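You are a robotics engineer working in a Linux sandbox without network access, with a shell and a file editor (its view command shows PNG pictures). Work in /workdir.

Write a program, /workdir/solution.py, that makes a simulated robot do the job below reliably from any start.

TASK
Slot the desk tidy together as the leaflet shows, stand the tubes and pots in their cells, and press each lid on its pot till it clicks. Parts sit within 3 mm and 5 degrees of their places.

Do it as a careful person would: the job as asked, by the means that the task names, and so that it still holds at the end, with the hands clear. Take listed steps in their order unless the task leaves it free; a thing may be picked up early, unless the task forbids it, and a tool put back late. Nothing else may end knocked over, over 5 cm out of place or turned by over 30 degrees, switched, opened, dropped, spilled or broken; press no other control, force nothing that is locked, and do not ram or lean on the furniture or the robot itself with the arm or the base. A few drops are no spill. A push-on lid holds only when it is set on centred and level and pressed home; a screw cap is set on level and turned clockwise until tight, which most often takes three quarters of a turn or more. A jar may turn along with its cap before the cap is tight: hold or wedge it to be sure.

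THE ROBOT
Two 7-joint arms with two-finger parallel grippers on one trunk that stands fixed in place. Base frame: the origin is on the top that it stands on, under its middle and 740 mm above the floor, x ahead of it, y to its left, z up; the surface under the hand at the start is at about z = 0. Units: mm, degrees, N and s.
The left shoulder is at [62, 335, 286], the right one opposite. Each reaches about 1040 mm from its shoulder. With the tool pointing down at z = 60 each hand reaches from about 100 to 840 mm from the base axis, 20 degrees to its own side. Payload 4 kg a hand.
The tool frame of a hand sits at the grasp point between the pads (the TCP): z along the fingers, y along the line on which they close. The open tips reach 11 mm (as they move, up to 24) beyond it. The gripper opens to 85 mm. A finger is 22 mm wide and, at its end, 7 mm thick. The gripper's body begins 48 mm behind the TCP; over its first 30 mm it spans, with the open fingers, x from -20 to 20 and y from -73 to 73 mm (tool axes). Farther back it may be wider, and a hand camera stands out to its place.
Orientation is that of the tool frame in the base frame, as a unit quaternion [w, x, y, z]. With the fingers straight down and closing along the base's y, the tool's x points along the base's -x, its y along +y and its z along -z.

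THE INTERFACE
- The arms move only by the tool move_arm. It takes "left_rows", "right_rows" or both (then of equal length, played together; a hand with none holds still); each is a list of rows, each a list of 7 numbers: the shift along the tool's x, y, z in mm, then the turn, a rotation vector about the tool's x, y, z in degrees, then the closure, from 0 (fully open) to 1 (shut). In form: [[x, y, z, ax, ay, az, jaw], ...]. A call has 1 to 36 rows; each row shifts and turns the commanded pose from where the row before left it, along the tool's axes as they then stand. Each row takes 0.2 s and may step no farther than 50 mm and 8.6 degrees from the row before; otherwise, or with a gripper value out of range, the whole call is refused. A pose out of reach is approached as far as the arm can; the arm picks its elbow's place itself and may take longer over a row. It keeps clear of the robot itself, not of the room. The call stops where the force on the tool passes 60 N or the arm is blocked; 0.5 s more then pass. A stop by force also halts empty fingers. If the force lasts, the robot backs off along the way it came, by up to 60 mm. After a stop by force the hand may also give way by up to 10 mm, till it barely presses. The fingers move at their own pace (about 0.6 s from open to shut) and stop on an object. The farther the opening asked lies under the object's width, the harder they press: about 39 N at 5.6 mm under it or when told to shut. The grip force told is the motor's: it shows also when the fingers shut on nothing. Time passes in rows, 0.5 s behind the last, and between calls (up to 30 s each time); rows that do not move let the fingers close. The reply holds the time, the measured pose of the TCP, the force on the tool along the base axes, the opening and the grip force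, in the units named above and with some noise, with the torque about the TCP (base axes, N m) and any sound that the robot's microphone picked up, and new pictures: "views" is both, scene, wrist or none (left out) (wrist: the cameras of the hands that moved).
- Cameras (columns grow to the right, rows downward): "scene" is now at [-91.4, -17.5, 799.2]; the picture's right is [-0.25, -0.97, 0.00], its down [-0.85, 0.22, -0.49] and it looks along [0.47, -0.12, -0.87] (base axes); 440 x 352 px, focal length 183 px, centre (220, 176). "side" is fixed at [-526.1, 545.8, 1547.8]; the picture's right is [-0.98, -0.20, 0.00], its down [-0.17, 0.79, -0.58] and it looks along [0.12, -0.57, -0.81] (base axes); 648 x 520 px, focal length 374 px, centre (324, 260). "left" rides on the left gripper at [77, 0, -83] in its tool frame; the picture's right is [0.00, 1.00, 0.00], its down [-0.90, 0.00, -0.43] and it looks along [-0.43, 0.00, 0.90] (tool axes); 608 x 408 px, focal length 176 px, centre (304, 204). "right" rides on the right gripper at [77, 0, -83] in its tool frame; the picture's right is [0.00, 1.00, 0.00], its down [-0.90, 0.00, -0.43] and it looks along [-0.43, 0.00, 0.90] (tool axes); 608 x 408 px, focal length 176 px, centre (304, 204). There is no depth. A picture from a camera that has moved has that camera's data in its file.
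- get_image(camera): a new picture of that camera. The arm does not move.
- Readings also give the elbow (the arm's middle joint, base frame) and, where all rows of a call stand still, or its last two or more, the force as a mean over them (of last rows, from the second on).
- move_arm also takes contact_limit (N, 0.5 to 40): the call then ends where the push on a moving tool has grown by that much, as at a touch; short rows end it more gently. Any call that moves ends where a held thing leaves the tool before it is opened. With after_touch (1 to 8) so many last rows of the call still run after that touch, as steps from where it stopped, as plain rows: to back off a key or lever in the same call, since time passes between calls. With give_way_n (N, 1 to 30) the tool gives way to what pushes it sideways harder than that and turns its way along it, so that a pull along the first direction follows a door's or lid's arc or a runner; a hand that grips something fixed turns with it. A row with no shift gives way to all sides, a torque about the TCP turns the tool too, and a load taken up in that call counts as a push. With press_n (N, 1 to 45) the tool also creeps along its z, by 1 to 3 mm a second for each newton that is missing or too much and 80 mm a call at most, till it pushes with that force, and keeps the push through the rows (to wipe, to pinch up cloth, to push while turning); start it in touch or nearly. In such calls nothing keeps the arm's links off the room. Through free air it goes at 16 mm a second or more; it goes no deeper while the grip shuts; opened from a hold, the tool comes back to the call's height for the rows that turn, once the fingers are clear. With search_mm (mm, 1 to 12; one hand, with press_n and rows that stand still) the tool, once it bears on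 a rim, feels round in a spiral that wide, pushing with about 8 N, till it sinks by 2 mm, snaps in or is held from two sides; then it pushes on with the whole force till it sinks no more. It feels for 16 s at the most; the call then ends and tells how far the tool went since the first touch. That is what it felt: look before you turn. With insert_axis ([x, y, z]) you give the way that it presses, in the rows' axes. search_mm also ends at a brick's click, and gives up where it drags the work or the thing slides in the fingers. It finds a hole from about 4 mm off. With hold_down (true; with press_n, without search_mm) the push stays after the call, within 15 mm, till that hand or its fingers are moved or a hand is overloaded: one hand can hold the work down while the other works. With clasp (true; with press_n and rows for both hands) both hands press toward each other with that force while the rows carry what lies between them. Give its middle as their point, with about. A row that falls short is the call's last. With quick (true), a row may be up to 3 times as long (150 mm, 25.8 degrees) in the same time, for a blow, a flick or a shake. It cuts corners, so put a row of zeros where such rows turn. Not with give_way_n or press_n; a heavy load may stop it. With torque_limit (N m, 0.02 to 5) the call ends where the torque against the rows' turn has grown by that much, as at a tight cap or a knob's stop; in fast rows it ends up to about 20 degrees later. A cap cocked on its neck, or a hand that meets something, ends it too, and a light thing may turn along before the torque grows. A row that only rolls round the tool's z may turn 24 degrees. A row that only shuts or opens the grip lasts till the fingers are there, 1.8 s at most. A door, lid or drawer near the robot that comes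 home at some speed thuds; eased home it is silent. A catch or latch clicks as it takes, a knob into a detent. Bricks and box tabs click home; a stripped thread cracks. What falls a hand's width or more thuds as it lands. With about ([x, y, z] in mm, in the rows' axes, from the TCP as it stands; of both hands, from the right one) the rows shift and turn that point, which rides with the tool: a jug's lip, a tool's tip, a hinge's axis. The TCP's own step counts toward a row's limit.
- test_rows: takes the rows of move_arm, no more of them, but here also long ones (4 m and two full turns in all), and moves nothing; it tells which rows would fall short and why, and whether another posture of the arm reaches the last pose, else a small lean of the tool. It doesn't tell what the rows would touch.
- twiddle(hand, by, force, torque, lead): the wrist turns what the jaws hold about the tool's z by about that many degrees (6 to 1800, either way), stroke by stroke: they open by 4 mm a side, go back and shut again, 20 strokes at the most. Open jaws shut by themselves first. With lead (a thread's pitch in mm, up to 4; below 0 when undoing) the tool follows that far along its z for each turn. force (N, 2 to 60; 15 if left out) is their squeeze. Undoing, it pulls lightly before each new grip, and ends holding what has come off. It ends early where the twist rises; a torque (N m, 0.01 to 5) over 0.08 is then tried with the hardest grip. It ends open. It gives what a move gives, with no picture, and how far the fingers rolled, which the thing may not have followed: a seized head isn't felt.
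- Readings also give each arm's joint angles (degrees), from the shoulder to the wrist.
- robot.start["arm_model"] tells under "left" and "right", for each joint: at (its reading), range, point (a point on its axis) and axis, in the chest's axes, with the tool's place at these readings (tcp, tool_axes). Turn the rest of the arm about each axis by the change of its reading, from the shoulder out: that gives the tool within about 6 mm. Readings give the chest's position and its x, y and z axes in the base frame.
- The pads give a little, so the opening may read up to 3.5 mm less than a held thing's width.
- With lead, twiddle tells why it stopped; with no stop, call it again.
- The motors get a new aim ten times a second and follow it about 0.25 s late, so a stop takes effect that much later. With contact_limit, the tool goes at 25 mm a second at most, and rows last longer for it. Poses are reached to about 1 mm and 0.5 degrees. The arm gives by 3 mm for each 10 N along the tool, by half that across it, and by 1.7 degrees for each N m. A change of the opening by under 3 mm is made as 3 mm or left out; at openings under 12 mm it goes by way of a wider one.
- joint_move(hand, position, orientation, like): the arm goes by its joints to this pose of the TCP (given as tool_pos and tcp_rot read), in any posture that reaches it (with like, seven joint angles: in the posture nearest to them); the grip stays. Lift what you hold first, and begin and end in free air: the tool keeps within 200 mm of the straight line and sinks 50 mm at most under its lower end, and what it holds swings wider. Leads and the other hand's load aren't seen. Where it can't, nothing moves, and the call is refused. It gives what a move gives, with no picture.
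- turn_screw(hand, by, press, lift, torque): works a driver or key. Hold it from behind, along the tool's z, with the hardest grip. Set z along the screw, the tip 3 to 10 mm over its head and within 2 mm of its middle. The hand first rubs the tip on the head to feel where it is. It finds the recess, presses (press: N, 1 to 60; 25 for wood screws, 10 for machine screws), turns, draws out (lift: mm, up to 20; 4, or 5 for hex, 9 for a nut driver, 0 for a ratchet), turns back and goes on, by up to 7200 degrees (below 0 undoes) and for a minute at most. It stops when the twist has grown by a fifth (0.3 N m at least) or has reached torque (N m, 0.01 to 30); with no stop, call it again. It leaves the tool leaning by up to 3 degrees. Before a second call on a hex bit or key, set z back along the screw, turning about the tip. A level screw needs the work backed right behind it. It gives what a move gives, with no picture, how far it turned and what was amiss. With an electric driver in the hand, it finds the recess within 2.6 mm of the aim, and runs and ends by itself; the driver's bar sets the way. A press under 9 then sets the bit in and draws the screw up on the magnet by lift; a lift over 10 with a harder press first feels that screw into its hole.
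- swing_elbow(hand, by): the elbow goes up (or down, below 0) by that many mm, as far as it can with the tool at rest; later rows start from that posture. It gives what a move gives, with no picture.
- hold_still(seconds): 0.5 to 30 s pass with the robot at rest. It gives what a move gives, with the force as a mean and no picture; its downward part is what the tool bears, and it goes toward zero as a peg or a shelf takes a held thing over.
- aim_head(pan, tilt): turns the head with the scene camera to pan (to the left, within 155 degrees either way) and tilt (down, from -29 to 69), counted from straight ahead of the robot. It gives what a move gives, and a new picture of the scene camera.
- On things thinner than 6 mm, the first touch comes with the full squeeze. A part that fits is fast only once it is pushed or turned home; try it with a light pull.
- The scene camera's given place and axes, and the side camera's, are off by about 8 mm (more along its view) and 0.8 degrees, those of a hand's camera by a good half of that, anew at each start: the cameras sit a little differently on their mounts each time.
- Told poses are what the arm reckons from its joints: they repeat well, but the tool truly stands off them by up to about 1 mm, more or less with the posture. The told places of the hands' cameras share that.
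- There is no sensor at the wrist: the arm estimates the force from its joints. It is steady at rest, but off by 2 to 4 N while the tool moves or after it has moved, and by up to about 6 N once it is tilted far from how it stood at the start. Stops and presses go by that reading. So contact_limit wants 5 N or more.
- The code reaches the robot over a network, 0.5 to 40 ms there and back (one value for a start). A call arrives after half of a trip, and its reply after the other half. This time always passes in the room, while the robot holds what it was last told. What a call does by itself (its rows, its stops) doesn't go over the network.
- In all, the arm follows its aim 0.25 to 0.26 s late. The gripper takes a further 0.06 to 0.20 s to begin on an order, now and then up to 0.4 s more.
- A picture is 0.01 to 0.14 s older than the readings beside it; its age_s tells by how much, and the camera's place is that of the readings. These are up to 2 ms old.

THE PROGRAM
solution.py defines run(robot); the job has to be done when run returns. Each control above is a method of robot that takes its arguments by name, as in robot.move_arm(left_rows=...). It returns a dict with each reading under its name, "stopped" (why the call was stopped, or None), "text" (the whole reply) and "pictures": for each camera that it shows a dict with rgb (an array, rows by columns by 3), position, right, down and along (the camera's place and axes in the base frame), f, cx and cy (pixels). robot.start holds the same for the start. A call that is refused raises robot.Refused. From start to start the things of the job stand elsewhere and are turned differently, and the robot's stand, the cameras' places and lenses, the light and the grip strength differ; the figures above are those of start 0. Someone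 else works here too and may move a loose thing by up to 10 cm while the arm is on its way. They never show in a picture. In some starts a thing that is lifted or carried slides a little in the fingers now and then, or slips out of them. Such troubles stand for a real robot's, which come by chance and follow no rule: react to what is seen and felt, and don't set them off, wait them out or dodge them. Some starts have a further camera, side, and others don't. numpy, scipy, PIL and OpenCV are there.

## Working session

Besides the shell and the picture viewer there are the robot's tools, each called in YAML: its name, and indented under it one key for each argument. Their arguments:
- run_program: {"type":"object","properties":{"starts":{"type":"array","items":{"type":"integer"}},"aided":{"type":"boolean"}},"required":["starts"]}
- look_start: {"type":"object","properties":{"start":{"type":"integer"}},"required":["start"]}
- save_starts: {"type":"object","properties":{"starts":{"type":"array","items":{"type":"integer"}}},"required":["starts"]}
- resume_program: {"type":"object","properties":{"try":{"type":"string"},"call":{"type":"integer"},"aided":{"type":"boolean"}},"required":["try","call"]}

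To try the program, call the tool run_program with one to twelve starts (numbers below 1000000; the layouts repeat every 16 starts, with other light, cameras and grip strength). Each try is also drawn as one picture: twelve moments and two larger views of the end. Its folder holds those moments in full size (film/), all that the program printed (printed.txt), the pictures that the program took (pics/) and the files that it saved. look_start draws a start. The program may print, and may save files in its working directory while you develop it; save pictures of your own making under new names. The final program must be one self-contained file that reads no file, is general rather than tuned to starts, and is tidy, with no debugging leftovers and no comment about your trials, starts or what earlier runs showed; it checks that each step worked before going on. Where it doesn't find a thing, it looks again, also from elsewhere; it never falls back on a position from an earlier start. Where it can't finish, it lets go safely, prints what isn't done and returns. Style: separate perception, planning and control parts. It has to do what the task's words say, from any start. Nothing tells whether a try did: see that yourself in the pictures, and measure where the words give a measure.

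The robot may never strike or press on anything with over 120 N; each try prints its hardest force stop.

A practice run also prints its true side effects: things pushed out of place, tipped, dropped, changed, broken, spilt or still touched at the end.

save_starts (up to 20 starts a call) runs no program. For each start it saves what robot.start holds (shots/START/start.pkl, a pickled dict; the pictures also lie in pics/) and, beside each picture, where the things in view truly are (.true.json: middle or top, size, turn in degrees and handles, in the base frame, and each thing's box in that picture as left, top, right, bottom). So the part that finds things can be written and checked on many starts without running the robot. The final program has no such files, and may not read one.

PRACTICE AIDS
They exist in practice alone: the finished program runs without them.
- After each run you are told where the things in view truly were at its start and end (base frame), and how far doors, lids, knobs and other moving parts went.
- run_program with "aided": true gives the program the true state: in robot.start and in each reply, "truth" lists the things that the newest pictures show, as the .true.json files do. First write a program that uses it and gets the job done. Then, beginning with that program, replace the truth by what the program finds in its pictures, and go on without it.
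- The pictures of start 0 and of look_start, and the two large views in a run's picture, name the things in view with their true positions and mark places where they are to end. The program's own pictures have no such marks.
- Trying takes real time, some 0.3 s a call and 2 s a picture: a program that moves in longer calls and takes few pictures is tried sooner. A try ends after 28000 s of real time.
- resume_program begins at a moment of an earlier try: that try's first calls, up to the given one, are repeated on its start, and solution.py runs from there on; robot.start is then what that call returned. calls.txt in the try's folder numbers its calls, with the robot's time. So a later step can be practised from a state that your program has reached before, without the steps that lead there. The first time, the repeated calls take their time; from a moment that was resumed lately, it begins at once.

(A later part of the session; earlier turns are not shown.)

```bash
cd /workdir/runs; for s in 116 117; do echo == $s; grep -v 'swing\|  track\|calibrated\|found\|confirm\|  grip\|DROPPED' 031_start$s/log.txt | cut -c1-150 | head -150; done
```

```text
== 116
99 v18 rack [355.  211.9   0. ] -89.9 s0.93 n461 fl172 other s0.67 n342 fl48
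113 v21 rack [469.7   0.3   0. ] 0.1 s0.83 n444 fl213 other s0.55 n297 fl66
113 v21 PART sloping panel 1 left 15 [ 0.   0.  46.3] 0 0.0 0.0
136 v24 EVENT drop sloping panel 1 2 [354.1 263.2 208.4]
164 v29   searched sloping panel 1 0.73 [355.6 264.6   6. ] 2 err[0.6 0.4 0.5] tilt0
164 v29 PART sloping panel 1 left 14 [ 0.   0.  46.3] 0 0.0 0.0
207 v35   seated [-0.6  2.3  0. ] 0.3 [ 145.1 -113.5   53.2] F[0.8 0.8 7.2] op4.2  held err[0.1 1.5 0.5] tilt0
218 v36   inspect sloping panel 1 s0.88 n15 fl15 [ 4.6 -0. ] TRUE[-0.5  0.7  0.5] tilt0
218 v36 PART sloping panel 2 left 17 [ 0.   0.  46.3] 0 0.0 0.0
235 v39 EVENT drop sloping panel 2 4 [354.9 229.5 207.9]
263 v44   neighbour sloping panel 3 s0.89 n72 fl72 [ 2.8 -0.  -0.2] 5 err[-0.8 -0.  -0.2] tilt8
263 v44   searched sloping panel 2 0.77 [354.5 230.7  13.2] 27 err[ 0.6  0.3 -1.4] tilt26
263 v44 PART sloping panel 2 right 61 [  0.  -44.   42.3] 0 0.0 0.0
290 v44   astride [310.6 212.1  69.1] F[1.2 0.5 2.2] op14.1  [310.9 211.6  69.5]
292 v44   righted [310.7 230.6  54.9] F[0.7 0.1 3.4] op14.1  [310.7 230.5  55.6]
325 v48   checked s0.87 n182 fl23 err[-0.4  0.5  0.6] tilt1 guess err[-0.2 -2.  -6. ] tilt1 moved [ 0.1 -3.6 -6.5] [-1.7  0.2  0. ]
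340 v51   seated [ 0.1 -1.4 -0.2] 0.2 [204.4 -71.8  56.5] F[-1.9 -1.5 12.3] op4.2  held err[-0.5 -0.   0.7] tilt0
351 v52   inspect sloping panel 2 s0.82 n14 fl14 [-0.1 -0. ] TRUE[ 0.1 -0.7  0.5] tilt0
351 v52 PART sloping panel 3 right 18 [ 0.   0.  46.3] 0 0.0 0.0
373 v55 EVENT drop sloping panel 3 16 [266.   94.7 208.8]
399 v60   searched sloping panel 3 0.94 [257.1  99.2   1.9] 65 err[-0.5  0.9  0.1] tilt65
399 v60 PINCH sloping panel 3 right 32 [281.  107.6  19.9] lean3 w54.8 to45
423 v60   pinching [281.3 107.8  19.2] F[ 0.5 -0.7  2.8] op66.1  off [ 0.3  0.2 -0.7]
425 v60    ! w 3 (right hand): the held thing left the tool; the commanded pose is now the measured one [] [281.5 109.1  30. ] [  83.   48.   31.   96
425 v60   pinched [281.5 109.1  30. ] F[ 0.8 -1.4 14.6] op40.7 w 3 (right hand): the held thing left the tool; the commanded pose is now the measured 
425 v60   missed [281.5 109.1  30. ] F[ 0.8 -1.4 14.6] op40.7 w 3 (right hand): the held thing left the tool; the commanded pose is now the measured o
429 v60    ! fell short [] [279.4 109.7  65. ] [  84.   45.   32.   95.  -27.   50. -107.]
455 v65   searched sloping panel 3 0.92 [251.5  96.2   1.8] 69 err[0.3 0.3 0.2] tilt69
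455 v65 PINCH sloping panel 3 right 28 [276.2 105.   19.5] lean3 w56.2 to45
473 v65   pinching [275.6 104.9  19.3] F[ 1.4 -0.7  3.1] op67.3  off [-0.6 -0.1 -0.2]
475 v65   pinched [275.5 105.6  20.9] F[-0.3 -0.4  6.9] op55.1  off [-0.7  0.6  1.4]
476 v65    ! DROP w 5 (right hand): the held thing left the tool; the commanded pose is now the measured one [] 47.5
500 v70   searched sloping panel 3 0.92 [379.   36.5   1.6] 78 err[-0.7  1.  -0.4] tilt78
536 v75   neighbour low slotted panel s0.95 n106 fl106 [-2.8  0.   0.2] 4 err[ 1.7 -0.2 -0. ] tilt0
536 v75   searched sloping panel 3 0.93 [378.8  36.4   2.2] 78 err[-0.4  0.7 -0.6] tilt78
536 v75 PINCH sloping panel 3 left 12 [318.8  19.4  16. ] lean1 w70.7 to45
570 v75   pinching [319.   19.2  15.4] F[1.1 0.  0.9] op82.5  off [ 0.2 -0.2 -0.6]
572 v75   pinched [319.4  18.7  17.3] F[ 2.3 -1.   4.7] op69.2  off [ 0.6 -0.7  1.3]
587 v78   offered s0.86 n182 fl21 err[-0.1  0.4 -0.4] tilt45 own err[0.4 0.6 0.4] tilt45 45.7 guess err[ 0.2 -0.3 -0.8] tilt45 20 [  0.  -12.   43.3]
630 v82   checked s0.83 n175 fl9 err[ 1.1 -0.2  2.6] tilt1 guess err[-0.2  0.7  0.5] tilt1 moved [ 2.7  0.5 -2. ] [-0.5 -5.8 -0.6]
648 v85   seated [0.2 2.3 0.7] 2.5 [189.5  -9.4  55.1] F[ 3.5 -1.6  3.2] op4.2  SLIP[ 0.   0.9 -4.  -2.5 -0.  -0. ] held err[-0.5 -0.5  2.9] tilt3
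648 v85   retry [189.5  -9.4  55.1] F[ 3.5 -1.6  3.2] op4.2 
664 v88   seated [0.3 2.6 0.1] 2.2 [186.6  -8.1  55. ] F[ 4.5 -2.6 11.8] op4.2  SLIP[ 0.  -0.  -3.9 -0.5 -0.  -0. ] held err[-0.3 -0.   3.4] tilt3
664 v88   retry [186.6  -8.1  55. ] F[ 4.5 -2.6 11.8] op4.2 
679 v91   seated [1.2 3.3 5. ] 0.2 [182.5  -5.7  60.4] F[0.4 0.3 2.5] op4.2  SLIP[ 0.  -0.  -3.9 -0.5 -0.  -0. ] held err[-0.4 -0.8  3.5] tilt1
679 v91   retry [182.5  -5.7  60.4] F[0.4 0.3 2.5] op4.2 
696 v94   seated [-1.1  4.2  3.2] 1.0 [180.   -7.1  58.6] F[0.2 2.  3.5] op4.2  SLIP[ 0.  -0.5 -3.8  0.7  0.   0. ] held err[-0.2  0.3  3.3] tilt2
707 v95   inspect sloping panel 3 s0.88 n15 fl15 [-0.1  0. ] TRUE[-0.6  2.2  4.5] tilt4
707 v95 PART sloping panel 4 right 6 [ 0.   0.  46.3] 0 0.0 0.0
723 v98 EVENT drop sloping panel 4 2 [354.9 159.  207.5]
750 v103   searched sloping panel 4 0.94 [352.7 156.3  21.3] 107 err[-0.5  0.4  0.3] tilt105
750 v103 PINCH sloping panel 4 left 9 [407.  125.9  16.2] lean1 w69.5 to45
779 v103   pinching [407.4 126.5  28. ] F[-1.1 -0.6  2.7] op80.9 TOUCH off [ 0.4  0.6 11.8]
779 v103   missed [407.4 126.5  28. ] F[-1.1 -0.6  2.7] op80.9 TOUCH
807 v108   neighbour low slotted panel s1.00 n120 fl120 [2.9 0.  0. ] 0 err[ 0.1 -0.2  0. ] tilt0
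807 v108   searched sloping panel 4 0.85 [353.  157.   19.9] 105 err[-0.5  0.1  0.6] tilt105
807 v108 PINCH sloping panel 4 left 17 [389.8 127.4  19. ] lean1 w65.9 to45
824 v108   pinching [389.7 127.3  29.9] F[-0.6 -1.2  2.7] op77.5 TOUCH off [-0.1 -0.1 10.9]
824 v108   missed [389.7 127.3  29.9] F[-0.6 -1.2  2.7] op77.5 TOUCH
852 v113   searched sloping panel 4 0.86 [353.1 156.8  20.2] 105 err[-0.5  0.   0.5] tilt105
852 v113 PINCH sloping panel 4 right 21 [302.  133.5  28. ] lean1 w44.9 to45
880 v113   pinching [302.6 136.6  31.9] F[0.8 0.4 9.5] op57.8  off [0.6 3.1 3.9]
880 v113   missed [302.6 136.6  31.9] F[0.8 0.4 9.5] op57.8 
904 v118   searched sloping panel 4 0.90 [352.6 156.7  20.5] 106 err[-0.4  0.6  0.6] tilt105
904 v118 PINCH sloping panel 4 left 23 [371.8 128.5  20.8] lean1 w61.5 to45
937 v118   pinching [372.4 128.9  31.4] F[-0.6 -1.7  2. ] op72.6 TOUCH off [ 0.6  0.4 10.6]
937 v118   missed [372.4 128.9  31.4] F[-0.6 -1.7  2. ] op72.6 TOUCH
965 v123   searched sloping panel 4 0.78 [353.1 157.1  19.9] 104 err[-0.4  0.   0.7] tilt105
965 v123 PINCH sloping panel 4 None
1004 v128   searched sloping panel 4 0.92 [353.  156.7  20.2] 105 err[-0.6  0.   0.5] tilt105
1004 v128 PINCH sloping panel 4 left 9 [407.4 126.2  16.8] lean1 w70.0 to45
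1020 v128   pinching [407.5 126.2  28. ] F[0.3 0.3 4. ] op82.1 TOUCH off [ 0.1  0.  11.2]
1020 v128   missed [407.5 126.2  28. ] F[0.3 0.3 4. ] op82.1 TOUCH
1050 v133   searched sloping panel 4 0.89 [353.1 156.9  20. ] 105 err[-0.6 -0.   0.6] tilt105
1050 v133 PINCH sloping panel 4 left 17 [389.9 127.4  18.8] lean1 w65.9 to45
1070 v133   pinching [389.7 127.4  29.8] F[-0.6 -1.8  3.3] op77.5 TOUCH off [-0.2 -0.  11. ]
1070 v133   missed [389.7 127.4  29.8] F[-0.6 -1.8  3.3] op77.5 TOUCH
1098 v138   searched sloping panel 4 0.85 [353.  156.9  19.9] 105 err[-0.6  0.   0.5] tilt105
1098 v138 PINCH sloping panel 4 right 21 [302.  133.5  28. ] lean1 w44.9 to45
1128 v138   pinching [302.2 134.4  36. ] F[1.5 0.  4.9] op55.9 TOUCH off [0.2 0.9 8. ]
1128 v138   missed [302.2 134.4  36. ] F[1.5 0.  4.9] op55.9 TOUCH
1154 v143   searched sloping panel 4 0.92 [352.7 156.7  20.6] 106 err[-0.3  0.5  0.5] tilt105
1154 v143 PINCH sloping panel 4 left 23 [371.8 128.5  20.8] lean1 w61.5 to45
1184 v143   pinching [372.6 129.1  31.3] F[-0.5 -0.9  4.4] op73.0 TOUCH off [ 0.8  0.6 10.5]
1184 v143   missed [372.6 129.1  31.3] F[-0.5 -0.9  4.4] op73.0 TOUCH
1213 v148   searched sloping panel 4 0.89 [353.  156.9  20.1] 105 err[-0.6  0.1  0.6] tilt105
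1213 v148 PINCH sloping panel 4 None
1213 v148 DRAG left push 70 [442.2 136.7  35.7] [-159.8   -8.1   -0. ]
1239 v148   dragged [345.6 130.4  38.5] F[-0.3  0.  -0.4] op0.0 TOUCH
1262 v153   neighbour orange pot lid s0.20 n55 fl0 [-1.3 -0.5  0. ] 0 err[ -7.8 -14.5   0. ] tilt0
1262 v153   searched sloping panel 4 0.92 [261.9 140.   16.5] 105 err[-0.1  0.   0.2] tilt105
1262 v153 PINCH sloping panel 4 right 5 [216.9 106.   21.5] lean2 w44.8 to45
1292 v153   pinching [217.1 105.6  21.2] F[0.6 0.2 2.9] op55.9  off [ 0.2 -0.4 -0.3]
1294 v153   pinched [217.  106.6  22.5] F[ 0.3 -0.1  5. ] op44.5  off [0.1 0.6 1. ]
1313 v156   offered s0.95 n204 fl26 err[-0.2  0.2  1.1] tilt45 own err[-0.2  0.3  1.2] tilt45 45.0 guess err[-0.2  0.2  0.2] tilt45 6 [ 0.   0.  46.3]
1359 v160   checked s0.85 n178 fl17 err[-1.4 -0.   0.3] tilt0 guess err[-0.6  0.3  0.2] tilt0 moved [ 0.8  0.4 -0. ] [ 0.1 -0.   0.3]
1374 v163   seated [-0.  -2.4 -0.8] 0.1 [188.6  48.9  52. ] F[1.1 0.6 5.2] op4.2  held err[ 0.2 -0.1  1.3] tilt0
1382 v164   inspect sloping panel 4 s0.94 n16 fl16 [ 0. -0.] TRUE[ 0.5 -0.7  0.5] tilt0
1389 v165   inspect sloping panel 1 s0.94 n16 fl16 [0.2 0. ] TRUE[0.8 0.1 0.5] tilt0
1391 v166   inspect sloping panel 2 s0.82 n14 fl14 [-0.2  0. ] TRUE[ 0.1 -0.7  0.5] tilt0
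1393 v167   inspect sloping panel 3 s0.94 n16 fl16 [-0.1  0. ] TRUE[0.3 2.9 4.5] tilt4
1395 v168   inspect sloping panel 4 s0.82 n14 fl14 [ 0.1 -0. ] TRUE[ 0.5 -0.7  0.5] tilt0
1395 v168 PART tall slotted panel left 40 [ 0.   0.  72.3] 0 0.0 0.0
1412 v171 EVENT drop tall slotted panel 1 [501.1   0.4 199. ]
1438 v176   neighbour low slotted panel s0.93 n111 fl111 [2.6 0.  0.2] 4 err[-1.2 -0.2 -0.1] tilt0
1438 v176   neighbour medium slotted panel s0.55 n65 fl65 [ 0.5 -0.   0. ] 9 err[ 0.7 -0.3  0.1] tilt8
1438 v176   searched tall slotted panel 0.94 [505.7  -1.8  13.2] 42 err[ 0.1 -0.2 -0.2] tilt42
1456 v177   inspect sloping panel 1 s1.00 n17 fl17 [-0.1  0. ] TRUE[0.8 0.1 0.5] tilt0
1458 v178   inspect sloping panel 2 s0.82 n14 fl14 [-0.2  0. ] TRUE[ 0.1 -0.7  0.5] tilt0
1460 v179   inspect sloping panel 3 s1.00 n17 fl17 [-0.2 -0. ] TRUE[0.3 2.9 4.5] tilt4
1462 v180   inspect sloping panel 4 s0.94 n16 fl16 [-0. -0.] TRUE[ 0.5 -0.7  0.5] tilt0
1462 v180 PART tall slotted panel left 62 [ 0.   0.  72.3] 0 0.0 0.0
1472 v180   astride [466.5  -2.1  75.4] F[1.  0.6 1. ] op14.4  [466.5  -1.8  75.7]
1475 v180   righted [506.1  -2.2  85.5] F[-0.1 -0.8 -0.7] op14.4  [505.7  -1.8  85.4]
1506 v184   checked s0.85 n271 fl30 err[ 0.3  0.8 -0.9] tilt1 guess err[-0.2  0.6 -7.2] tilt1 moved [ 0.8  0.5 -6.3] [ 1.3 -2.4 -0. ]
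1520 v187   seated [-1.1 -0.4  7.1] 0.1 [112.2 -17.4 103.7] F[1.1 0.8 0.8] op4.2  SLIP[ 0.   0.3 -3.  -0.2 -0.  -0. ] held err[ 1.5 -0.7 -1.1] tilt2
1536 v190   seated [-1.4  0.4  8.3] 1.3 [111.9 -15.9 104.9] F[-0.3 -0.4  0.5] op4.2  SLIP[ 0.   0.7 -3.   0.7  0.   0. ] held err[ 1.7  0.2 -1.3] tilt
1551 v193   seated [-1.6  0.1  8.1] 1.0 [111.3 -16.9 104.7] F[-0.4  0.   2.1] op4.2  SLIP[ 0.   1.  -3.   1.5  0.   0. ] held err[ 1.5 -0.3 -1.1] tilt
1563 v196   seated [-3.7 -0.1 32.8] 4.5 [112.1 -16.2 129.2] F[ 2.2 -0.3  2. ] op4.2  SLIP[ 0.   3.  -2.9  5.8  0.   0. ] held err[ 0.9 -0.1 -0.7] tilt
1577 v199   seated [-4.5  2.1 34.9] 2.9 [109.5 -18.2 130.3] F[-0.4 -0.6  0.4] op4.2  SLIP[ 0.   5.1 -1.7  8.5  0.   0. ] held err[-0.4 -0.7 -0.8] tilt
1587 v202   seated [-0.8 -1.6 61.1] 1.1 [112.9 -19.  157.4] F[-0.6 -0.5  1.1] op4.2  SLIP[ 0.   4.8 -2.6  9.2  0.   0. ] held err[-0.5  0.9 -0.2] tilt
1599 v205   seated [-2.8  0.3 61.4] 0.2 [109.7 -22.6 157.6] F[ 0.7 -0.1  0.5] op4.2  SLIP[ 0.   5.  -2.6  9.5  0.   0. ] held err[-0.2  0.3 -0.4] tilt
1612 v208   seated [ 2.3  0.8 31.6] 0.2 [111.1 -17.2 127.8] F[1.2 0.5 1.4] op4.2  SLIP[ 0.   5.  -2.6  9.5  0.   0. ] held err[ 0.1 -0.1 -0.6] tilt1
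1642 v211   checked s0.88 n282 fl37 err[ 0.1  0.2 -0.2] tilt10 guess err[-0.5 -0.4 -1.9] tilt10 moved [-0.5 -1.3 -1.6] [-1.3 -0.2  0.3]
1656 v214   seated [-0.8 -0.4 29.6] 0.2 [111.4 -19.6 127. ] F[-0.4  0.   3.2] op4.2  held err[0.2 0.6 1.4] tilt0
1667 v217   seated [-1.  -0.1 29.6] 0.2 [111.3 -19.5 127. ] F[ 0.9 -0.8  1.8] op4.2  held err[0.9 0.9 1.4] tilt1
1681 v220   seated [-2.2  0.7 29.9] 0.3 [110.  -21.4 127.3] F[0.8 1.3 2.7] op4.2  held err[0.9 0.3 1.1] tilt0
1693 v223   seated [-3.3  0.1 27.5] 3.9 [111.4 -18.2 129.8] F[-0.9  0.5  4.3] op4.2  SLIP[ 0.   3.1 -4.9  5.5  0.   0. ] held err[0.7 0.8 0.5] tilt4
1707 v226   seated [5.3 1.  6.4] 4.3 [110.  -21.7 105.4] F[-0.1 -0.3  1.4] op4.2  SLIP[ 0.   0.2 -2.3  1.2  0.   0. ] held err[ 0.2  3.8 -2. ] tilt0
1721 v229   seated [-0.3 -1.8 28.7] 0.7 [112.1 -21.2 131. ] F[0.7 0.4 0.5] op4.2  SLIP[ 0.   3.1 -5.2  5.8  0.   0. ] held err[-0.1 -0.2  0.3] tilt1
1734 v232   seated [ 3.   0.6 22.1] 5.1 [109.4 -23.4 123.9] F[ 0.4 -0.5  0.7] op3.4  SLIP[ 0.  -0.2 -5.  -0.3 -0.  -0. ] held err[0.5 0.7 1.1] tilt5
1749 v235   seated [ 4.6  0.1 28.5] 1.6 [112.4 -16.6 130.6] F[ 0.7 -0.3  1. ] op3.0  SLIP[ 0.  -0.5 -4.7 -1.  -0.  -0. ] held err[0.3 0.8 1.5] tilt1
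1765 v235   set down [504.3   3.3  92.2] F[0.1 1.2 7.5] op3.4  [503.7   3.3  93.2]
1792 v240   neighbour low slotted panel s0.97 n117 fl117 [-0.1 -0.  -0. ] 4 err[-1.1 -0.2 -0.1] tilt0
1792 v240   searched tall slotted panel 0.56 [503.7   0.9   6. ] 0 err[ 0.5  0.1 -0. ] tilt0
1808 v241   inspect sloping panel 1 s0.24 n4 fl4 [1.6 0. ] TRUE[-34.3   2.5 -32.5] tilt109
1811 v242   inspect sloping panel 2 s0.82 n14 fl14 [2.5 0. ] TRUE[4.  0.4 0.5] tilt6
1819 v242   straightened [157.8 -59.3  52.8] F[1.4 0.6 0.5] op4.2  6.922567918339798
1826 v243   inspect sloping panel 3 s0.29 n5 fl5 [1.5 0. ] TRUE[-32.5   4.9 -26.5] tilt90
1828 v244   inspect sloping panel 4 s0.82 n14 fl14 [-0.1 -0. ] TRUE[0.2 0.2 0.5] tilt0
1828 v244 PART tall slotted panel left 40 [ 0.   0.  77.3] 0 0.0 0.0
1862 v250   seated [-0.5  0.1  3.8] 0.2 [112.3 -16.6  95.4] F[1.4 0.5 1.8] op4.2  held err[0.1 0.5 0.2] tilt0
1875 v253   seated [-1.2  0.1  3.8] 0.1 [111.7 -17.   95.4] F[0.4 0.2 2.1] op4.2  held err[0.7 0.2 0.2] tilt0
1891 v256   seated [-1.3  0.   3.9] 0.1 [112.  -17.2  95.5] F[ 1.1 -0.1  1.5] op4.2  held err[0.9 0.2 0.1] tilt0
1904 v259   seated [0.5 0.  3.9] 0.2 [112.5 -15.5  95.5] F[1.1 0.1 0.8] op4.2  held err[0.3 0.6 0.1] tilt0
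1917 v262   seated [-0.8  1.5  3.8] 0.2 [111.2 -15.9  95.4] F[ 0.4 -0.1  1.4] op4.2  held err[0.1 0.2 0.2] tilt0
1931 v265   seated [-0.2 -1.2 29.3] 0.1 [113.6 -16.3 120.9] F[-0.3 -0.6 -0.3] op4.2  held err[ 0.3  1.  -0.3] tilt0
1942 v268   seated [-3.   0.2 30.6] 0.1 [111.2 -18.7 122.2] F[-0.5 -0.4  0.7] op4.2  held err[0.2 0.5 0.4] tilt0
1956 v271   seated [ 2.1 -0.1 30.4] 0.0 [113.1 -13.5 122. ] F[0.4 0.2 2.8] op4.2  held err[-0.1  0.6  0.6] tilt0
1985 v274   checked s0.93 n296 fl42 err[ 0.6 -0.2 -0.8] tilt0 guess err[ 0.7  0.2 -0.5] tilt0 moved [0.2 0.3 0.3] [-0.1 -0.2  0.3]
== 117
109 v18 rack [354.6 162.    0. ] -89.9 s0.91 n473 fl171 other s0.64 n335 fl41
123 v21 rack [469.8 -49.2   0. ] 0.2 s0.90 n507 fl215 other s0.67 n363 fl61
123 v21 PART sloping panel 1 left 13 [ 0.   0.  46.3] 0 0.0 0.0
147 v24 EVENT drop sloping panel 1 10 [278.1   7.7 207.4]
173 v29   searched sloping panel 1 0.08 [333.2  83.9   2.1] 15 err[-37.   21.5  -4.1] tilt0
173 v29 PART sloping panel 2 left 13 [ 0.   0.  46.3] 0 0.0 0.0
202 v32 EVENT drop sloping panel 2 3 [354.4 179.4 207.9]
228 v37   searched sloping panel 2 0.90 [276.7  40.   16.4] 90 err[-0.6 -0.2  0.7] tilt90
267 v42   searched sloping panel 2 0.80 [276.6  39.9  16.9] 90 err[-0.1 -0.1  0.7] tilt90
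267 v42 PINCH sloping panel 2 right 5 [227.1  12.3  36.4] lean0 w45.3 to45
295 v42   pinching [227.   12.6  36.1] F[0.6 0.2 0.9] op55.9  off [-0.1  0.3 -0.3]
296 v42   pinched [227.2  12.9  37.5] F[ 0.2 -0.6  3.6] op44.9  off [0.1 0.6 1.1]
314 v45   offered s0.92 n190 fl23 err[ 0.1 -0.5 -0.2] tilt45 own err[ 0.3 -0.5  0.2] tilt45 45.5 guess err[-0.9  1.1 -2. ] tilt45 6 [ 0.   0.  46.3]
356 v49   checked s0.80 n168 fl9 err[-0.7  0.3  0.8] tilt0 guess err[-0.8  0.4  0.9] tilt0 moved [-0.4  0.1  0.2] [ 0.1  0.4 -0.2]
371 v52   seated [ 0.5 -1.5 -0.8] 0.4 [286.9 -48.2  52.3] F[0.5 1.3 4.3] op3.9  held err[-0.1 -0.3  1.3] tilt0
382 v53   inspect sloping panel 2 s0.88 n15 fl15 [-4.  0.] TRUE[-0.6 -1.   0.5] tilt0
382 v53 PART sloping panel 3 left 14 [ 0.   0.  46.3] 0 0.0 0.0
394 v56 EVENT drop sloping panel 3 3 [355.9 146.  207.3]
420 v61   searched sloping panel 3 0.73 [353.7 143.   14.8] 36 err[ 0.4  0.5 -0.5] tilt36
420 v61 PART sloping panel 3 left 12 [ 0.   0.  46.3] 0 0.0 0.0
441 v61   astride [353.4 173.2  89.2] F[ 1.2 -0.3  0.4] op14.5 TOUCH [353.1 173.8  76.4]
441 v61   missed [353.4 173.2  89.2] F[ 1.2 -0.3  0.4] op14.5 TOUCH
478 v66   searched sloping panel 3 0.78 [353.7 143.5  12.4] 34 err[0.2 0.2 0.3] tilt33
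478 v66 PART sloping panel 3 left 26 [  0.  -28.   39.3] 0 0.0 0.0
496 v66   astride [326.4 168.6  75.8] F[ 0.4 -1.8  1.3] op14.0 TOUCH [325.8 168.8  69.5]
496 v66   missed [326.4 168.6  75.8] F[ 0.4 -1.8  1.3] op14.0 TOUCH
525 v71   searched sloping panel 3 0.78 [353.5 143.4  12.3] 34 err[0.1 0.3 0.5] tilt33
525 v71 PART sloping panel 3 left 26 [ 0.  28.  53.3] 0 0.0 0.0
541 v71   astride [381.6 175.7  96.3] F[0.1 0.  1.5] op14.0 TOUCH [381.9 176.4  80.8]
541 v71   missed [381.6 175.7  96.3] F[0.1 0.  1.5] op14.0 TOUCH
571 v76   searched sloping panel 3 0.91 [353.6 143.6  12.4] 34 err[0.3 0.3 0.3] tilt33
571 v76 PART sloping panel 3 left 41 [ 0.  44.  57.3] 0 0.0 0.0
588 v76   astride [398.9 178.5  99.6] F[-0.8 -1.   1.4] op14.0 TOUCH [397.9 178.9  84.1]
588 v76   missed [398.9 178.5  99.6] F[-0.8 -1.   1.4] op14.0 TOUCH
619 v81   searched sloping panel 3 0.88 [353.5 143.4  12.4] 34 err[0.1 0.3 0.4] tilt33
619 v81 PART sloping panel 3 left 48 [  0.  -44.   42.3] 0 0.0 0.0
636 v81   astride [310.3 166.4  71.8] F[2.2 0.1 2.2] op13.6 TOUCH [309.8 166.4  66.3]
636 v81   missed [310.3 166.4  71.8] F[2.2 0.1 2.2] op13.6 TOUCH
665 v86   searched sloping panel 3 0.80 [353.7 143.6  12.2] 34 err[0.2 0.3 0.4] tilt33
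665 v86 PART sloping panel 3 left 59 [ 0.  12.  49.3] 0 0.0 0.0
683 v86   astride [366.2 174.3  92.4] F[-0.6 -1.2  1.6] op14.5 TOUCH [365.7 174.3  77.6]
683 v86   missed [366.2 174.3  92.4] F[-0.6 -1.2  1.6] op14.5 TOUCH
715 v91   searched sloping panel 3 0.83 [353.3 143.4  12.5] 34 err[0.1 0.5 0.3] tilt33
715 v91 PART sloping panel 3 left 59 [  0.  -12.   43.3] 0 0.0 0.0
731 v91   astride [342.8 170.1  79.8] F[-0.3 -1.2  1.1] op13.6 TOUCH [341.7 170.9  72.8]
731 v91   missed [342.8 170.1  79.8] F[-0.3 -1.2  1.1] op13.6 TOUCH
762 v96   searched sloping panel 3 0.73 [353.7 144.   11.6] 33 err[0.5 0.3 0.7] tilt33
762 v96 PART sloping panel 3 left 128 [  0.  -12.   63.3] 0 0.0 0.0
776 v96   astride [341.5 170.3  79.7] F[-0.3 -1.2 -0.5] op13.6 TOUCH [341.7 170.8  72.4]
776 v96   missed [341.5 170.3  79.7] F[-0.3 -1.2 -0.5] op13.6 TOUCH
806 v101   searched sloping panel 3 0.75 [353.8 143.5  13.2] 35 err[ 0.   0.2 -0.3] tilt33
806 v101 PART sloping panel 4 left 7 [ 0.   0.  46.3] 0 0.0 0.0
827 v104 EVENT drop sloping panel 4 3 [354.6 111.6 208.4]
853 v109   searched sloping panel 4 0.55 [355.6 111.6   5.8] 6 err[ 0.6  0.4 -0.1] tilt7
853 v109 PART sloping panel 4 left 7 [ 0.   0.  46.3] 0 0.0 0.0
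895 v115   seated [0.2 2.6 0.2] 0.1 [ 310.8 -157.4   53.1] F[-0.2  0.3  6.1] op3.9  held err[0.8 1.2 0.3] tilt0
902 v116   inspect sloping panel 4 s0.94 n16 fl16 [0.2 0. ] TRUE[0.7 0.9 0.5] tilt0
934 v121   searched sloping panel 1 0.38 [353.7 143.3  13.6] 34 err[-0.4 -0.2 -0.6] tilt33
967 v126   searched sloping panel 1 0.14 [366.2 190.4   8.8] 4 err[  4.4 -13.6  -2.9] tilt8
1009 v131   searched sloping panel 1 0.05 [ 194.4 -200.4    9.1] 5 err[114.4  42.3   8. ] tilt0
1048 v136   searched sloping panel 1 0.01 [ 591.1 -184.3   86.4] 150 err[-144.3 -188.2  118.9] tilt0
1099 v141   searched sloping panel 1 0.34 [352.5 186.3  24.1] 3 err[  3.1   1.1 -18.6] tilt8
1137 v146   searched sloping panel 1 0.39 [354.  142.5  13.3] 35 err[-0.5  0.1  0.1] tilt33
1137 v146 PART sloping panel 1 left 45 [ 0.   0.  53.3] 0 0.0 0.0
1154 v146   astride [354.2 171.3  82.8] F[ 0.  -2.3 -0.2] op14.0 TOUCH [353.9 172.5  75.6]
1154 v146   missed [354.2 171.3  82.8] F[ 0.  -2.3 -0.2] op14.0 TOUCH
1184 v151   searched sloping panel 1 0.60 [354.8 143.5  13.4] 34 err[-0.4  0.2 -0.5] tilt33
1184 v151 PART sloping panel 1 left 45 [ 0.  28.  53.3] 0 0.0 0.0
1201 v151   astride [380.5 176.6  95.5] F[-0.6 -0.4  0.7] op13.6 TOUCH [380.6 176.8  82.7]
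1201 v151   missed [380.5 176.6  95.5] F[-0.6 -0.4  0.7] op13.6 TOUCH
1232 v156   searched sloping panel 1 0.31 [354.4 143.3  15.2] 37 err[-0.3  0.3 -1.8] tilt33
1272 v161   searched sloping panel 1 0.17 [381.  244.3  14.6] 16 err[ 53.  -21.4   8.5] tilt8
1307 v166   searched sloping panel 1 0.33 [353.4 180.8  16.3] 8 err[  1.3  -0.2 -10.7] tilt8
1362 v171   searched sloping panel 1 0.32 [352.1 186.5  24.3] 3 err[  3.2   1.8 -18.8] tilt8
1411 v176   searched sloping panel 1 0.45 [354.2 143.2  13.1] 35 err[-0.1 -0.3 -0.1] tilt33
1411 v176 PART sloping panel 1 left 54 [ 0.  44.  57.3] 0 0.0 0.0
1433 v176   astride [398.6 179.   99.2] F[ 0.4 -1.3  0.6] op14.0 TOUCH [398.5 178.8  84.7]
1433 v176   missed [398.6 179.   99.2] F[ 0.4 -1.3  0.6] op14.0 TOUCH
1464 v181   searched sloping panel 1 0.61 [353.2 142.8  13.2] 35 err[-0.4  0.6  0.1] tilt33
1464 v181 PART sloping panel 1 left 57 [  0.  -12.   50.3] 0 0.0 0.0
1482 v181   astride [341.6 170.4  79.6] F[-0.9 -2.2  1.1] op13.6 TOUCH [341.5 170.9  73.1]
1482 v181   missed [341.6 170.4  79.6] F[-0.9 -2.2  1.1] op13.6 TOUCH
1511 v186   searched sloping panel 1 0.62 [353.3 142.9  13. ] 35 err[-0.2 -0.6  0.2] tilt33
1511 v186 PART sloping panel 1 left 52 [ 0.  12.  56.3] 0 0.0 0.0
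1526 v186   astride [368.7 173.6  92.7] F[-0.3 -2.1 -0.8] op13.6 TOUCH [368.1 174.3  77.4]
1526 v186   missed [368.7 173.6  92.7] F[-0.3 -2.1 -0.8] op13.6 TOUCH
1556 v191   searched sloping panel 1 0.46 [354.3 141.9  14.4] 36 err[-0.9 -0.5 -0.4] tilt33
1556 v191 PART sloping panel 1 left 63 [  0.  -28.   53.3] 0 0.0 0.0
1570 v191   astride [327.2 168.4  76.2] F[ 0.6 -0.6  0.9] op14.5 TOUCH [326.6 168.8  70.5]
1570 v191   missed [327.2 168.4  76.2] F[ 0.6 -0.6  0.9] op14.5 TOUCH
1600 v196   searched sloping panel 1 0.45 [355.4 143.7  13.7] 34 err[-0.5 -1.  -0.8] tilt33
1600 v196 PART sloping panel 1 left 77 [  0.  -44.   55.3] 0 0.0 0.0
1616 v196   astride [310.3 166.7  71.5] F[-0.6 -1.   2.2] op13.6 TOUCH [310.7 166.7  66.8]
1616 v196   missed [310.3 166.7  71.5] F[-0.6 -1.   2.2] op13.6 TOUCH
1645 v201   searched sloping panel 1 0.44 [356.5 143.2  14. ] 35 err[-0.4 -3.3 -0.8] tilt33
1645 v201 PART sloping panel 1 left 160 [ 0.   0.  66.3] 0 0.0 0.0
1662 v201   astride [358.5 171.9  85.1] F[-0.6 -2.6 -0.7] op14.0 TOUCH [358.1 173.   76.3]
1662 v201   missed [358.5 171.9  85.1] F[-0.6 -2.6 -0.7] op14.0 TOUCH
1695 v206   searched sloping panel 1 0.51 [355.2 143.4  14.4] 33 err[-0.2 -0.9 -1. ] tilt32
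1695 v206 TROUBLE Traceback (most recent call last):
  File "solution.py", line 2654, in run
    job.do()
    ~~~~~~^^
  File "solution.py", line 2628, in do
    self.do_step(step)
    ~~~~~~~~~~~~^^^^^^
  File "solution.py", line 2606, in do_step
    self.fit(part)
    ~~~~~~~~^^^^^^
  File "solution.py", line 2588, in fit
    self.install(part)
    ~~~~~~~~~~~~^^^^^^
  File "solution.py", line 2564, in install
    plan = self.take(part)
  File "solution.py", line 2424, in take
    raise Baffled(f"the {part.name} could not be taken")
<run_path>.Baffled: the sloping panel 1 could not be taken

1710 v206 END
```

```bash
cd /workdir/dev; cat > b.py <<'E'
from dd import *
from sy import setup
_,arms=setup(3)
for c in cases([(31,115)]):
  if c.n in (89,94,149):
    print(c.n,c.part.name)
    s=find_any_way(c.views,c.part,c.scene,c.place,150.); sc=c.scene; p=panel=c.part; pose=sc.loose[p]=s.pose; points=obstacles(p,sc,arms)
    print(pose.pos,pose.rot)
    for (tool, width), (giver, taker) in itertools.product(edge_grips(panel, pose), (arms, arms[::-1])):
        rolled = turn([45.0 * giver.mirror, 0.0, 0.0]) @ about_z(90.0 * upper_face(pose) * giver.mirror)
        meeting = Pose(MEETING_PLACE, rolled)
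        holding = meeting @ pose.inverse() @ tool
        plan = plan_passing(panel, meeting, holding, width, taker, sc, points)
        print(p.name[:4],giver.side,round(pose.local(tool.pos)[1]),round(tool.heading),round(pose_cost(giver, tool, width + 11.0, near(points, pose.pos)),0),round(pose_cost(giver, holding, width),0),plan and (round(plan.cost),plan.grasp.pos),end=' | ' if giver.side=='right' else '\n')
    V=c.views
save([[pic(v,1) for v in V[:2]],[pic(v,1) for v in V[3:5]]],'m') if 0 else None
E
python3 b.py; cat vt.py | head -30
```

```text
89 sloping panel 1
[356.73 263.29  21.94] [[ 0.    1.   -0.03]
 [ 0.27  0.03  0.96]
 [ 0.96 -0.01 -0.27]]
slop right -52 9 11.0 inf None | slop left -52 9 inf 1.0 (7, array([ 0.  ,  0.  , 46.28]))
slop right -35 9 inf inf None | slop left -35 9 inf 1.0 (12, array([ 0.  ,  0.  , 46.28]))
slop right -17 9 inf inf None | slop left -17 9 inf 1.0 (20, array([ 0.  , 12.  , 49.28]))
slop right 0 -171 inf 1.0 None | slop left 0 -171 2.0 inf (29, array([ 0.  , 28.  , 53.28]))
slop right 0 9 inf inf None | slop left 0 9 inf 1.0 (29, array([ 0.  , 28.  , 53.28]))
slop right 18 -171 inf 1.0 None | slop left 18 -171 1.0 inf (42, array([ 0.  , 44.  , 57.28]))
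slop right 35 -171 inf 1.0 (26, array([  0.  , -28.  ,  39.28])) | slop left 35 -171 1.0 inf None
slop right 53 -171 inf 1.0 (13, array([ 0.  ,  0.  , 46.28])) | slop left 53 -171 1.0 inf None
94 sloping panel 1
[291.83 273.23  18.53] [[-0.01  0.97  0.25]
 [ 0.3  -0.24  0.92]
 [ 0.95  0.08 -0.29]]
slop right -52 -7 14.0 inf None | slop left -52 -7 inf 1.0 (7, array([ 0.  ,  0.  , 46.28]))
slop right -35 -7 12.0 inf None | slop left -35 -7 inf 1.0 (10, array([ 0.  ,  0.  , 46.28]))
slop right -17 -7 11.0 inf None | slop left -17 -7 inf 1.0 (18, array([ 0.  , 12.  , 49.28]))
slop right 0 -187 13.0 1.0 None | slop left 0 -187 inf inf (28, array([ 0.  , 28.  , 53.28]))
slop right 0 -7 13.0 inf None | slop left 0 -7 inf 1.0 (28, array([ 0.  , 28.  , 53.28]))
slop right 18 -187 inf 1.0 None | slop left 18 -187 inf inf (42, array([ 0.  , 44.  , 57.28]))
slop right 35 -187 inf 1.0 (26, array([  0.  , -12.  ,  43.28])) | slop left 35 -187 6.0 inf None
slop right 53 -187 inf 1.0 (13, array([ 0.  ,  0.  , 46.28])) | slop left 53 -187 4.0 inf None
149 sloping panel 1
[293.42 274.48  18.84] [[-0.01  0.98  0.22]
 [ 0.3  -0.21  0.93]
 [ 0.95  0.07 -0.29]]
slop right -52 -5 13.0 inf None | slop left -52 -5 inf 1.0 (7, array([ 0.  ,  0.  , 46.28]))
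slop right -35 -5 12.0 inf None | slop left -35 -5 inf 1.0 (10, array([ 0.  ,  0.  , 46.28]))
slop right -17 -5 12.0 inf None | slop left -17 -5 inf 1.0 (18, array([ 0.  , 12.  , 49.28]))
slop right 0 -185 14.0 1.0 None | slop left 0 -185 inf inf (28, array([ 0.  , 28.  , 53.28]))
slop right 0 -5 14.0 inf None | slop left 0 -5 inf 1.0 (28, array([ 0.  , 28.  , 53.28]))
slop right 18 -185 inf 1.0 None | slop left 18 -185 7.0 inf (42, array([ 0.  , 44.  , 57.28]))
slop right 35 -185 inf 1.0 (26, array([  0.  , -12.  ,  43.28])) | slop left 35 -185 5.0 inf None
slop right 53 -185 inf 1.0 (13, array([ 0.  ,  0.  , 46.28])) | slop left 53 -185 4.0 inf None
import numpy as np,cv2,json,pickle
def load(f):
    p=json.load(open(f[:-4]+'.json')); p={k:(np.array(v) if isinstance(v,list) else v) for k,v in p.items()}
    p['rgb']=cv2.imread(f)[...,::-1].copy(); return p
def proj(p,P):
    d=np.asarray(P,float)-p['position']; z=d@p['along']
    return np.stack([p['cx']+p['f']*(d@p['right'])/z,p['cy']+p['f']*(d@p['down'])/z],-1)
def rect(p,o,u,v,ur,vr,res=5,grid=10,gain=1,off=0.5):
    a=np.arange(ur[0],ur[1],1/res);b=np.arange(vr[1],vr[0],-1/res)
    P=np.array(o,float)+a[None,:,None]*np.array(u,float)+b[:,None,None]*np.array(v,float)
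    q=(proj(p,P)-off).astype(np.float32)
    im=cv2.remap(p['rgb'],q[...,0],q[...,1],cv2.INTER_CUBIC)
    if gain!=1: im=(255*(im/255.)**(1/gain)).astype(np.uint8)
    if grid:
        for g in range(int(np.ceil(ur[0]/grid))*grid,int(ur[1]),grid):
            c=int((g-ur[0])*res); cv2.line(im,(c,0),(c,8),(0,255,255),1); cv2.putText(im,str(g),(c-10,20),0,0.35,(0,255,255),1)
            for h in range(int(np.ceil(vr[0]/grid))*grid,int(vr[1]),grid):
                r=int((vr[1]-h)*res); cv2.circle(im,(c,r),1,(0,255,255),-1)
        for h in range(int(np.ceil(vr[0]/grid))*grid,int(vr[1]),grid):
            r=int((vr[1]-h)*res); cv2.putText(im,str(h),(2,r+4),0,0.35,(0,255,255),1)
    return im
def save(f,ims,cols=1):
    if not isinstance(ims,list): ims=[ims]
    ims=[i if i.ndim==3 else np.dstack([i]*3) for i in ims]
    H=max(i.shape[0] for i in ims);W=max(i.shape[1] for i in ims)
    ims=[np.pad(i,((0,H-i.shape[0]),(0,W-i.shape[1]),(0,0))) for i in ims]
    while len(ims)%cols: ims.append(np.zeros_like(ims[0]))
    cv2.imwrite(f,np.vstack([np.hstack(ims[i:i+cols]) for i in range(0,len(ims),cols)])[...,::-1])
```

```bash
cd /workdir/dev; grep -n 'track' ../runs/031_start117/log.txt | head -4; cat > b.py <<'E'
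from dd import *
for c in cases([(31,117)]):
  if c.n in (30,):
    print(c.n,c.part.name,c.place,len(c.views)); J=[]
    sol_mod.note=lambda t,*a: J.append(a)
    s=find_any_way(c.views,c.part,c.scene,c.place,150.); print(s.sureness,s.pose.pos)
    for p,f,sc,fav in J: print(f.pose.pos,round(f.pose.tilt),round(f.share(),2),f.count(),round(sc,2),fav)
    print([t for t in c.views[-1].truth if 'sloping' in t['name']])
    save('/workdir/pics/m.png',[pic(v,1) for v in c.views],2)
E
python3 b.py | cut -c1-900
```

```text
22:173 v29   track s0.82 n1729 fl0 moved [-0.2 -0.1] berr[0.3 0.2] -0.2 
31:267 v42   track s0.82 n1745 fl0 moved [-0. -0.] berr[0.3 0.2] -0.1 
40:362 v50   track s1.00 n384 fl0 moved [0.1 0.2] berr[0.3 0.1] -0.4 held err[ 0.8 -0.8  0.8] tilt4
41:364 v51   track s1.00 n319 fl0 moved [0.3 0.2] berr[-0.  -0.1] -0.1 held err[ 0.4 -0.7  0.4] tilt4
30 sloping panel 1 [278.1   7.7   0. ] 5
0.07619925848957661 [333.21  83.87   2.1 ]
[ 308.48 -100.73    9.45] 90 0.0 0 0.5 1.0
[288.11 -48.57   9.87] 90 0.0 0 0.16 1.0
[271.8  -56.78   3.6 ] 81 0.7 42 -0.18 1.0
[209.06 -62.97  10.77] 171 0.32 33 -7.18 1.0
[295.81 -46.29   8.85] 88 0.0 0 0.44 1.0
[ 291.37 -102.09   10.59] 92 0.0 0 0.02 1.0
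[ 299.67 -156.11   12.22] 91 0.83 207 0.0 1.0
[ 290.02 -100.84   12.98] 89 0.35 154 -0.01 1.0
[289.81 -46.86  10.22] 96 0.0 0 0.3 1.0
[ 296.85 -108.01   24.98] 97 0.24 108 -0.34 1.0
[362.96 -23.83 -10.06] 90 0.68 61 -3.23 1.0
[305.98 -54.03  -3.39] 87 0.29 58 -2.24 1.0
[ 300.91 -105.48   11.14] 88 0.46 134 -0.37 1.0
[ 252.66 -115.23   10.62] 90 0.82 56 -0.15 1.0
[220.86 -80.96  10.6 ] 92 1.0 1 0.24 1.0
[276.42 -60.78  21.19] 88 0.32 105 -0.66 1.0
[303.01  84.02   2.36] 15 0.62 255 0.24 1.0
[331.43  83.97   1.86] 15 0.6 231 0.31 1.0
[290.65 -48.04   2.94] 12 0.33 72 -0.65 1.0
[342.34  83.39  18.97] 17 0.41 160 0.05 1.0
[333.21  83.87   2.1 ] 15 0.6 232 0.32 1.0
[279.39   9.32   7.  ] 1 0.23 53 -0.34 1.4
[330.57 102.84   0.5 ] 90 0.32 120 -0.63 1.1
[332.6  105.86  16.23] 90 0.41 184 -0.51 1.1
[{'name': 'sloping panel', 'centre': [281.0, 3.0, 17.0], 'size': [4.0, 136.0, 73.0], 'yaw': -81.0, 'tilt': 90, 'foot_top_z': [15.0, 19.0]}, {'name': 'sloping panel', 'centre': [355.0, 179.0, 43.0], 'size': [4.0, 136.0, 73.0], 'yaw': -90.0, 'tilt': 0, 'foot_top_z': [6.0, 79.0]}, {'name': 'sloping panel', 'centre': [355.0, 145.0, 43.0], 'size': [4.0, 136.0, 73.0], 'yaw': -90.0, 'tilt': 0, 'foot_top_z': [6.0, 79.0]}, {'name': 'sloping panel', 'centre': [355.0, 111.0, 43.0], 'size': [4.0, 136.0, 73.0], 'yaw': -90.0, 'tilt': 0, 'foot_top_z': [6.0, 79.0]}]
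```

View /workdir/pics/m.png

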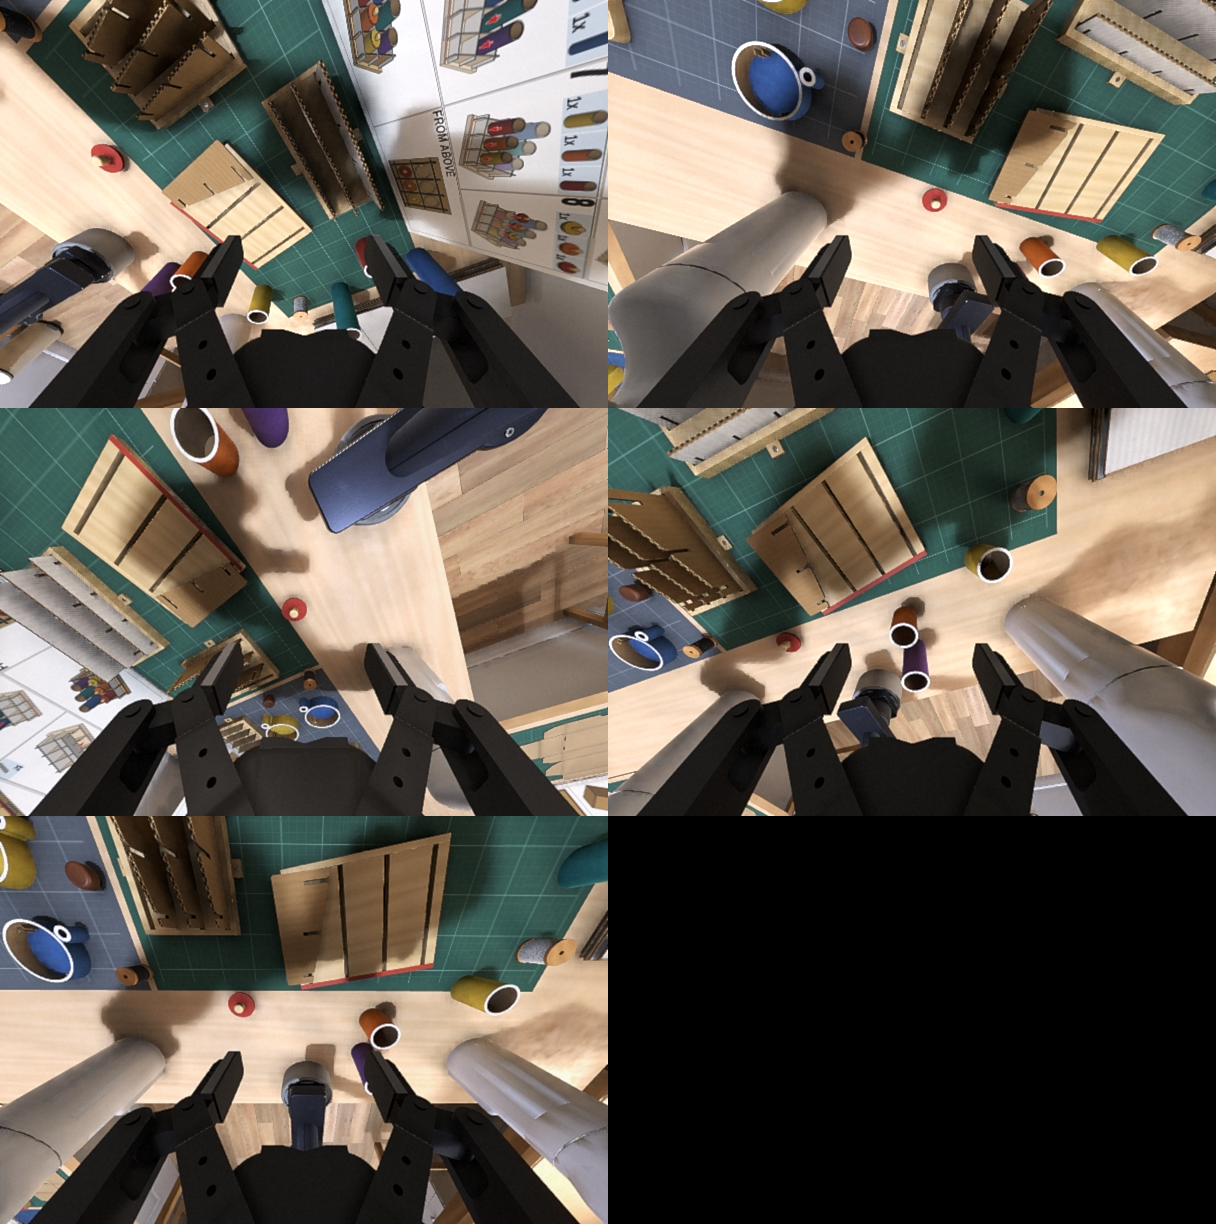

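```bash
cd /workdir/dev; cat > b.py <<'E'
from dd import *
C=cases([(31,117)])
c=C[0]; c2=C[1]
s=find_any_way(c2.views,c2.part,c2.scene,c2.place,150.); print(s.sureness,s.pose.pos)
S=Search(c.views,c.part,c.scene)
for sharp in(0,1): print(S.scores(s.pose.apply([c.part.middle]),s.pose.rot[None],sharp))
G=S.guesses(c.place,150.)
for g in G: print(g.pos,round(g.tilt),[S.scores(g.apply([c.part.middle]),g.rot[None],sharp) for sharp in(0,1)])
save('/workdir/pics/m.png',[np.uint8(np.kron(w.votes*127+127,np.ones((2,2)))) for w in S.witnesses],2)
E
python3 b.py | cut -c1-900
```

```text
0.897095495978852 [276.7   39.99  16.38]
[-0.68]
[0.24]
[ 308.48 -100.73    9.45] 90 [array([-0.01]), array([0.5])]
[268.75 -61.24   4.4 ] 80 [array([0.21]), array([0.46])]
[295.81 -46.29   8.85] 88 [array([-0.02]), array([0.44])]
[ 296.02 -158.38    9.27] 89 [array([-0.03]), array([0.38])]
[289.81 -46.86  10.22] 96 [array([-0.]), array([0.3])]
[362.39 -27.55   8.94] 89 [array([-0.01]), array([0.29])]
[ 301.05 -106.79    8.13] 88 [array([-0.02]), array([0.26])]
[220.86 -80.96  10.6 ] 92 [array([0.05]), array([0.24])]
```

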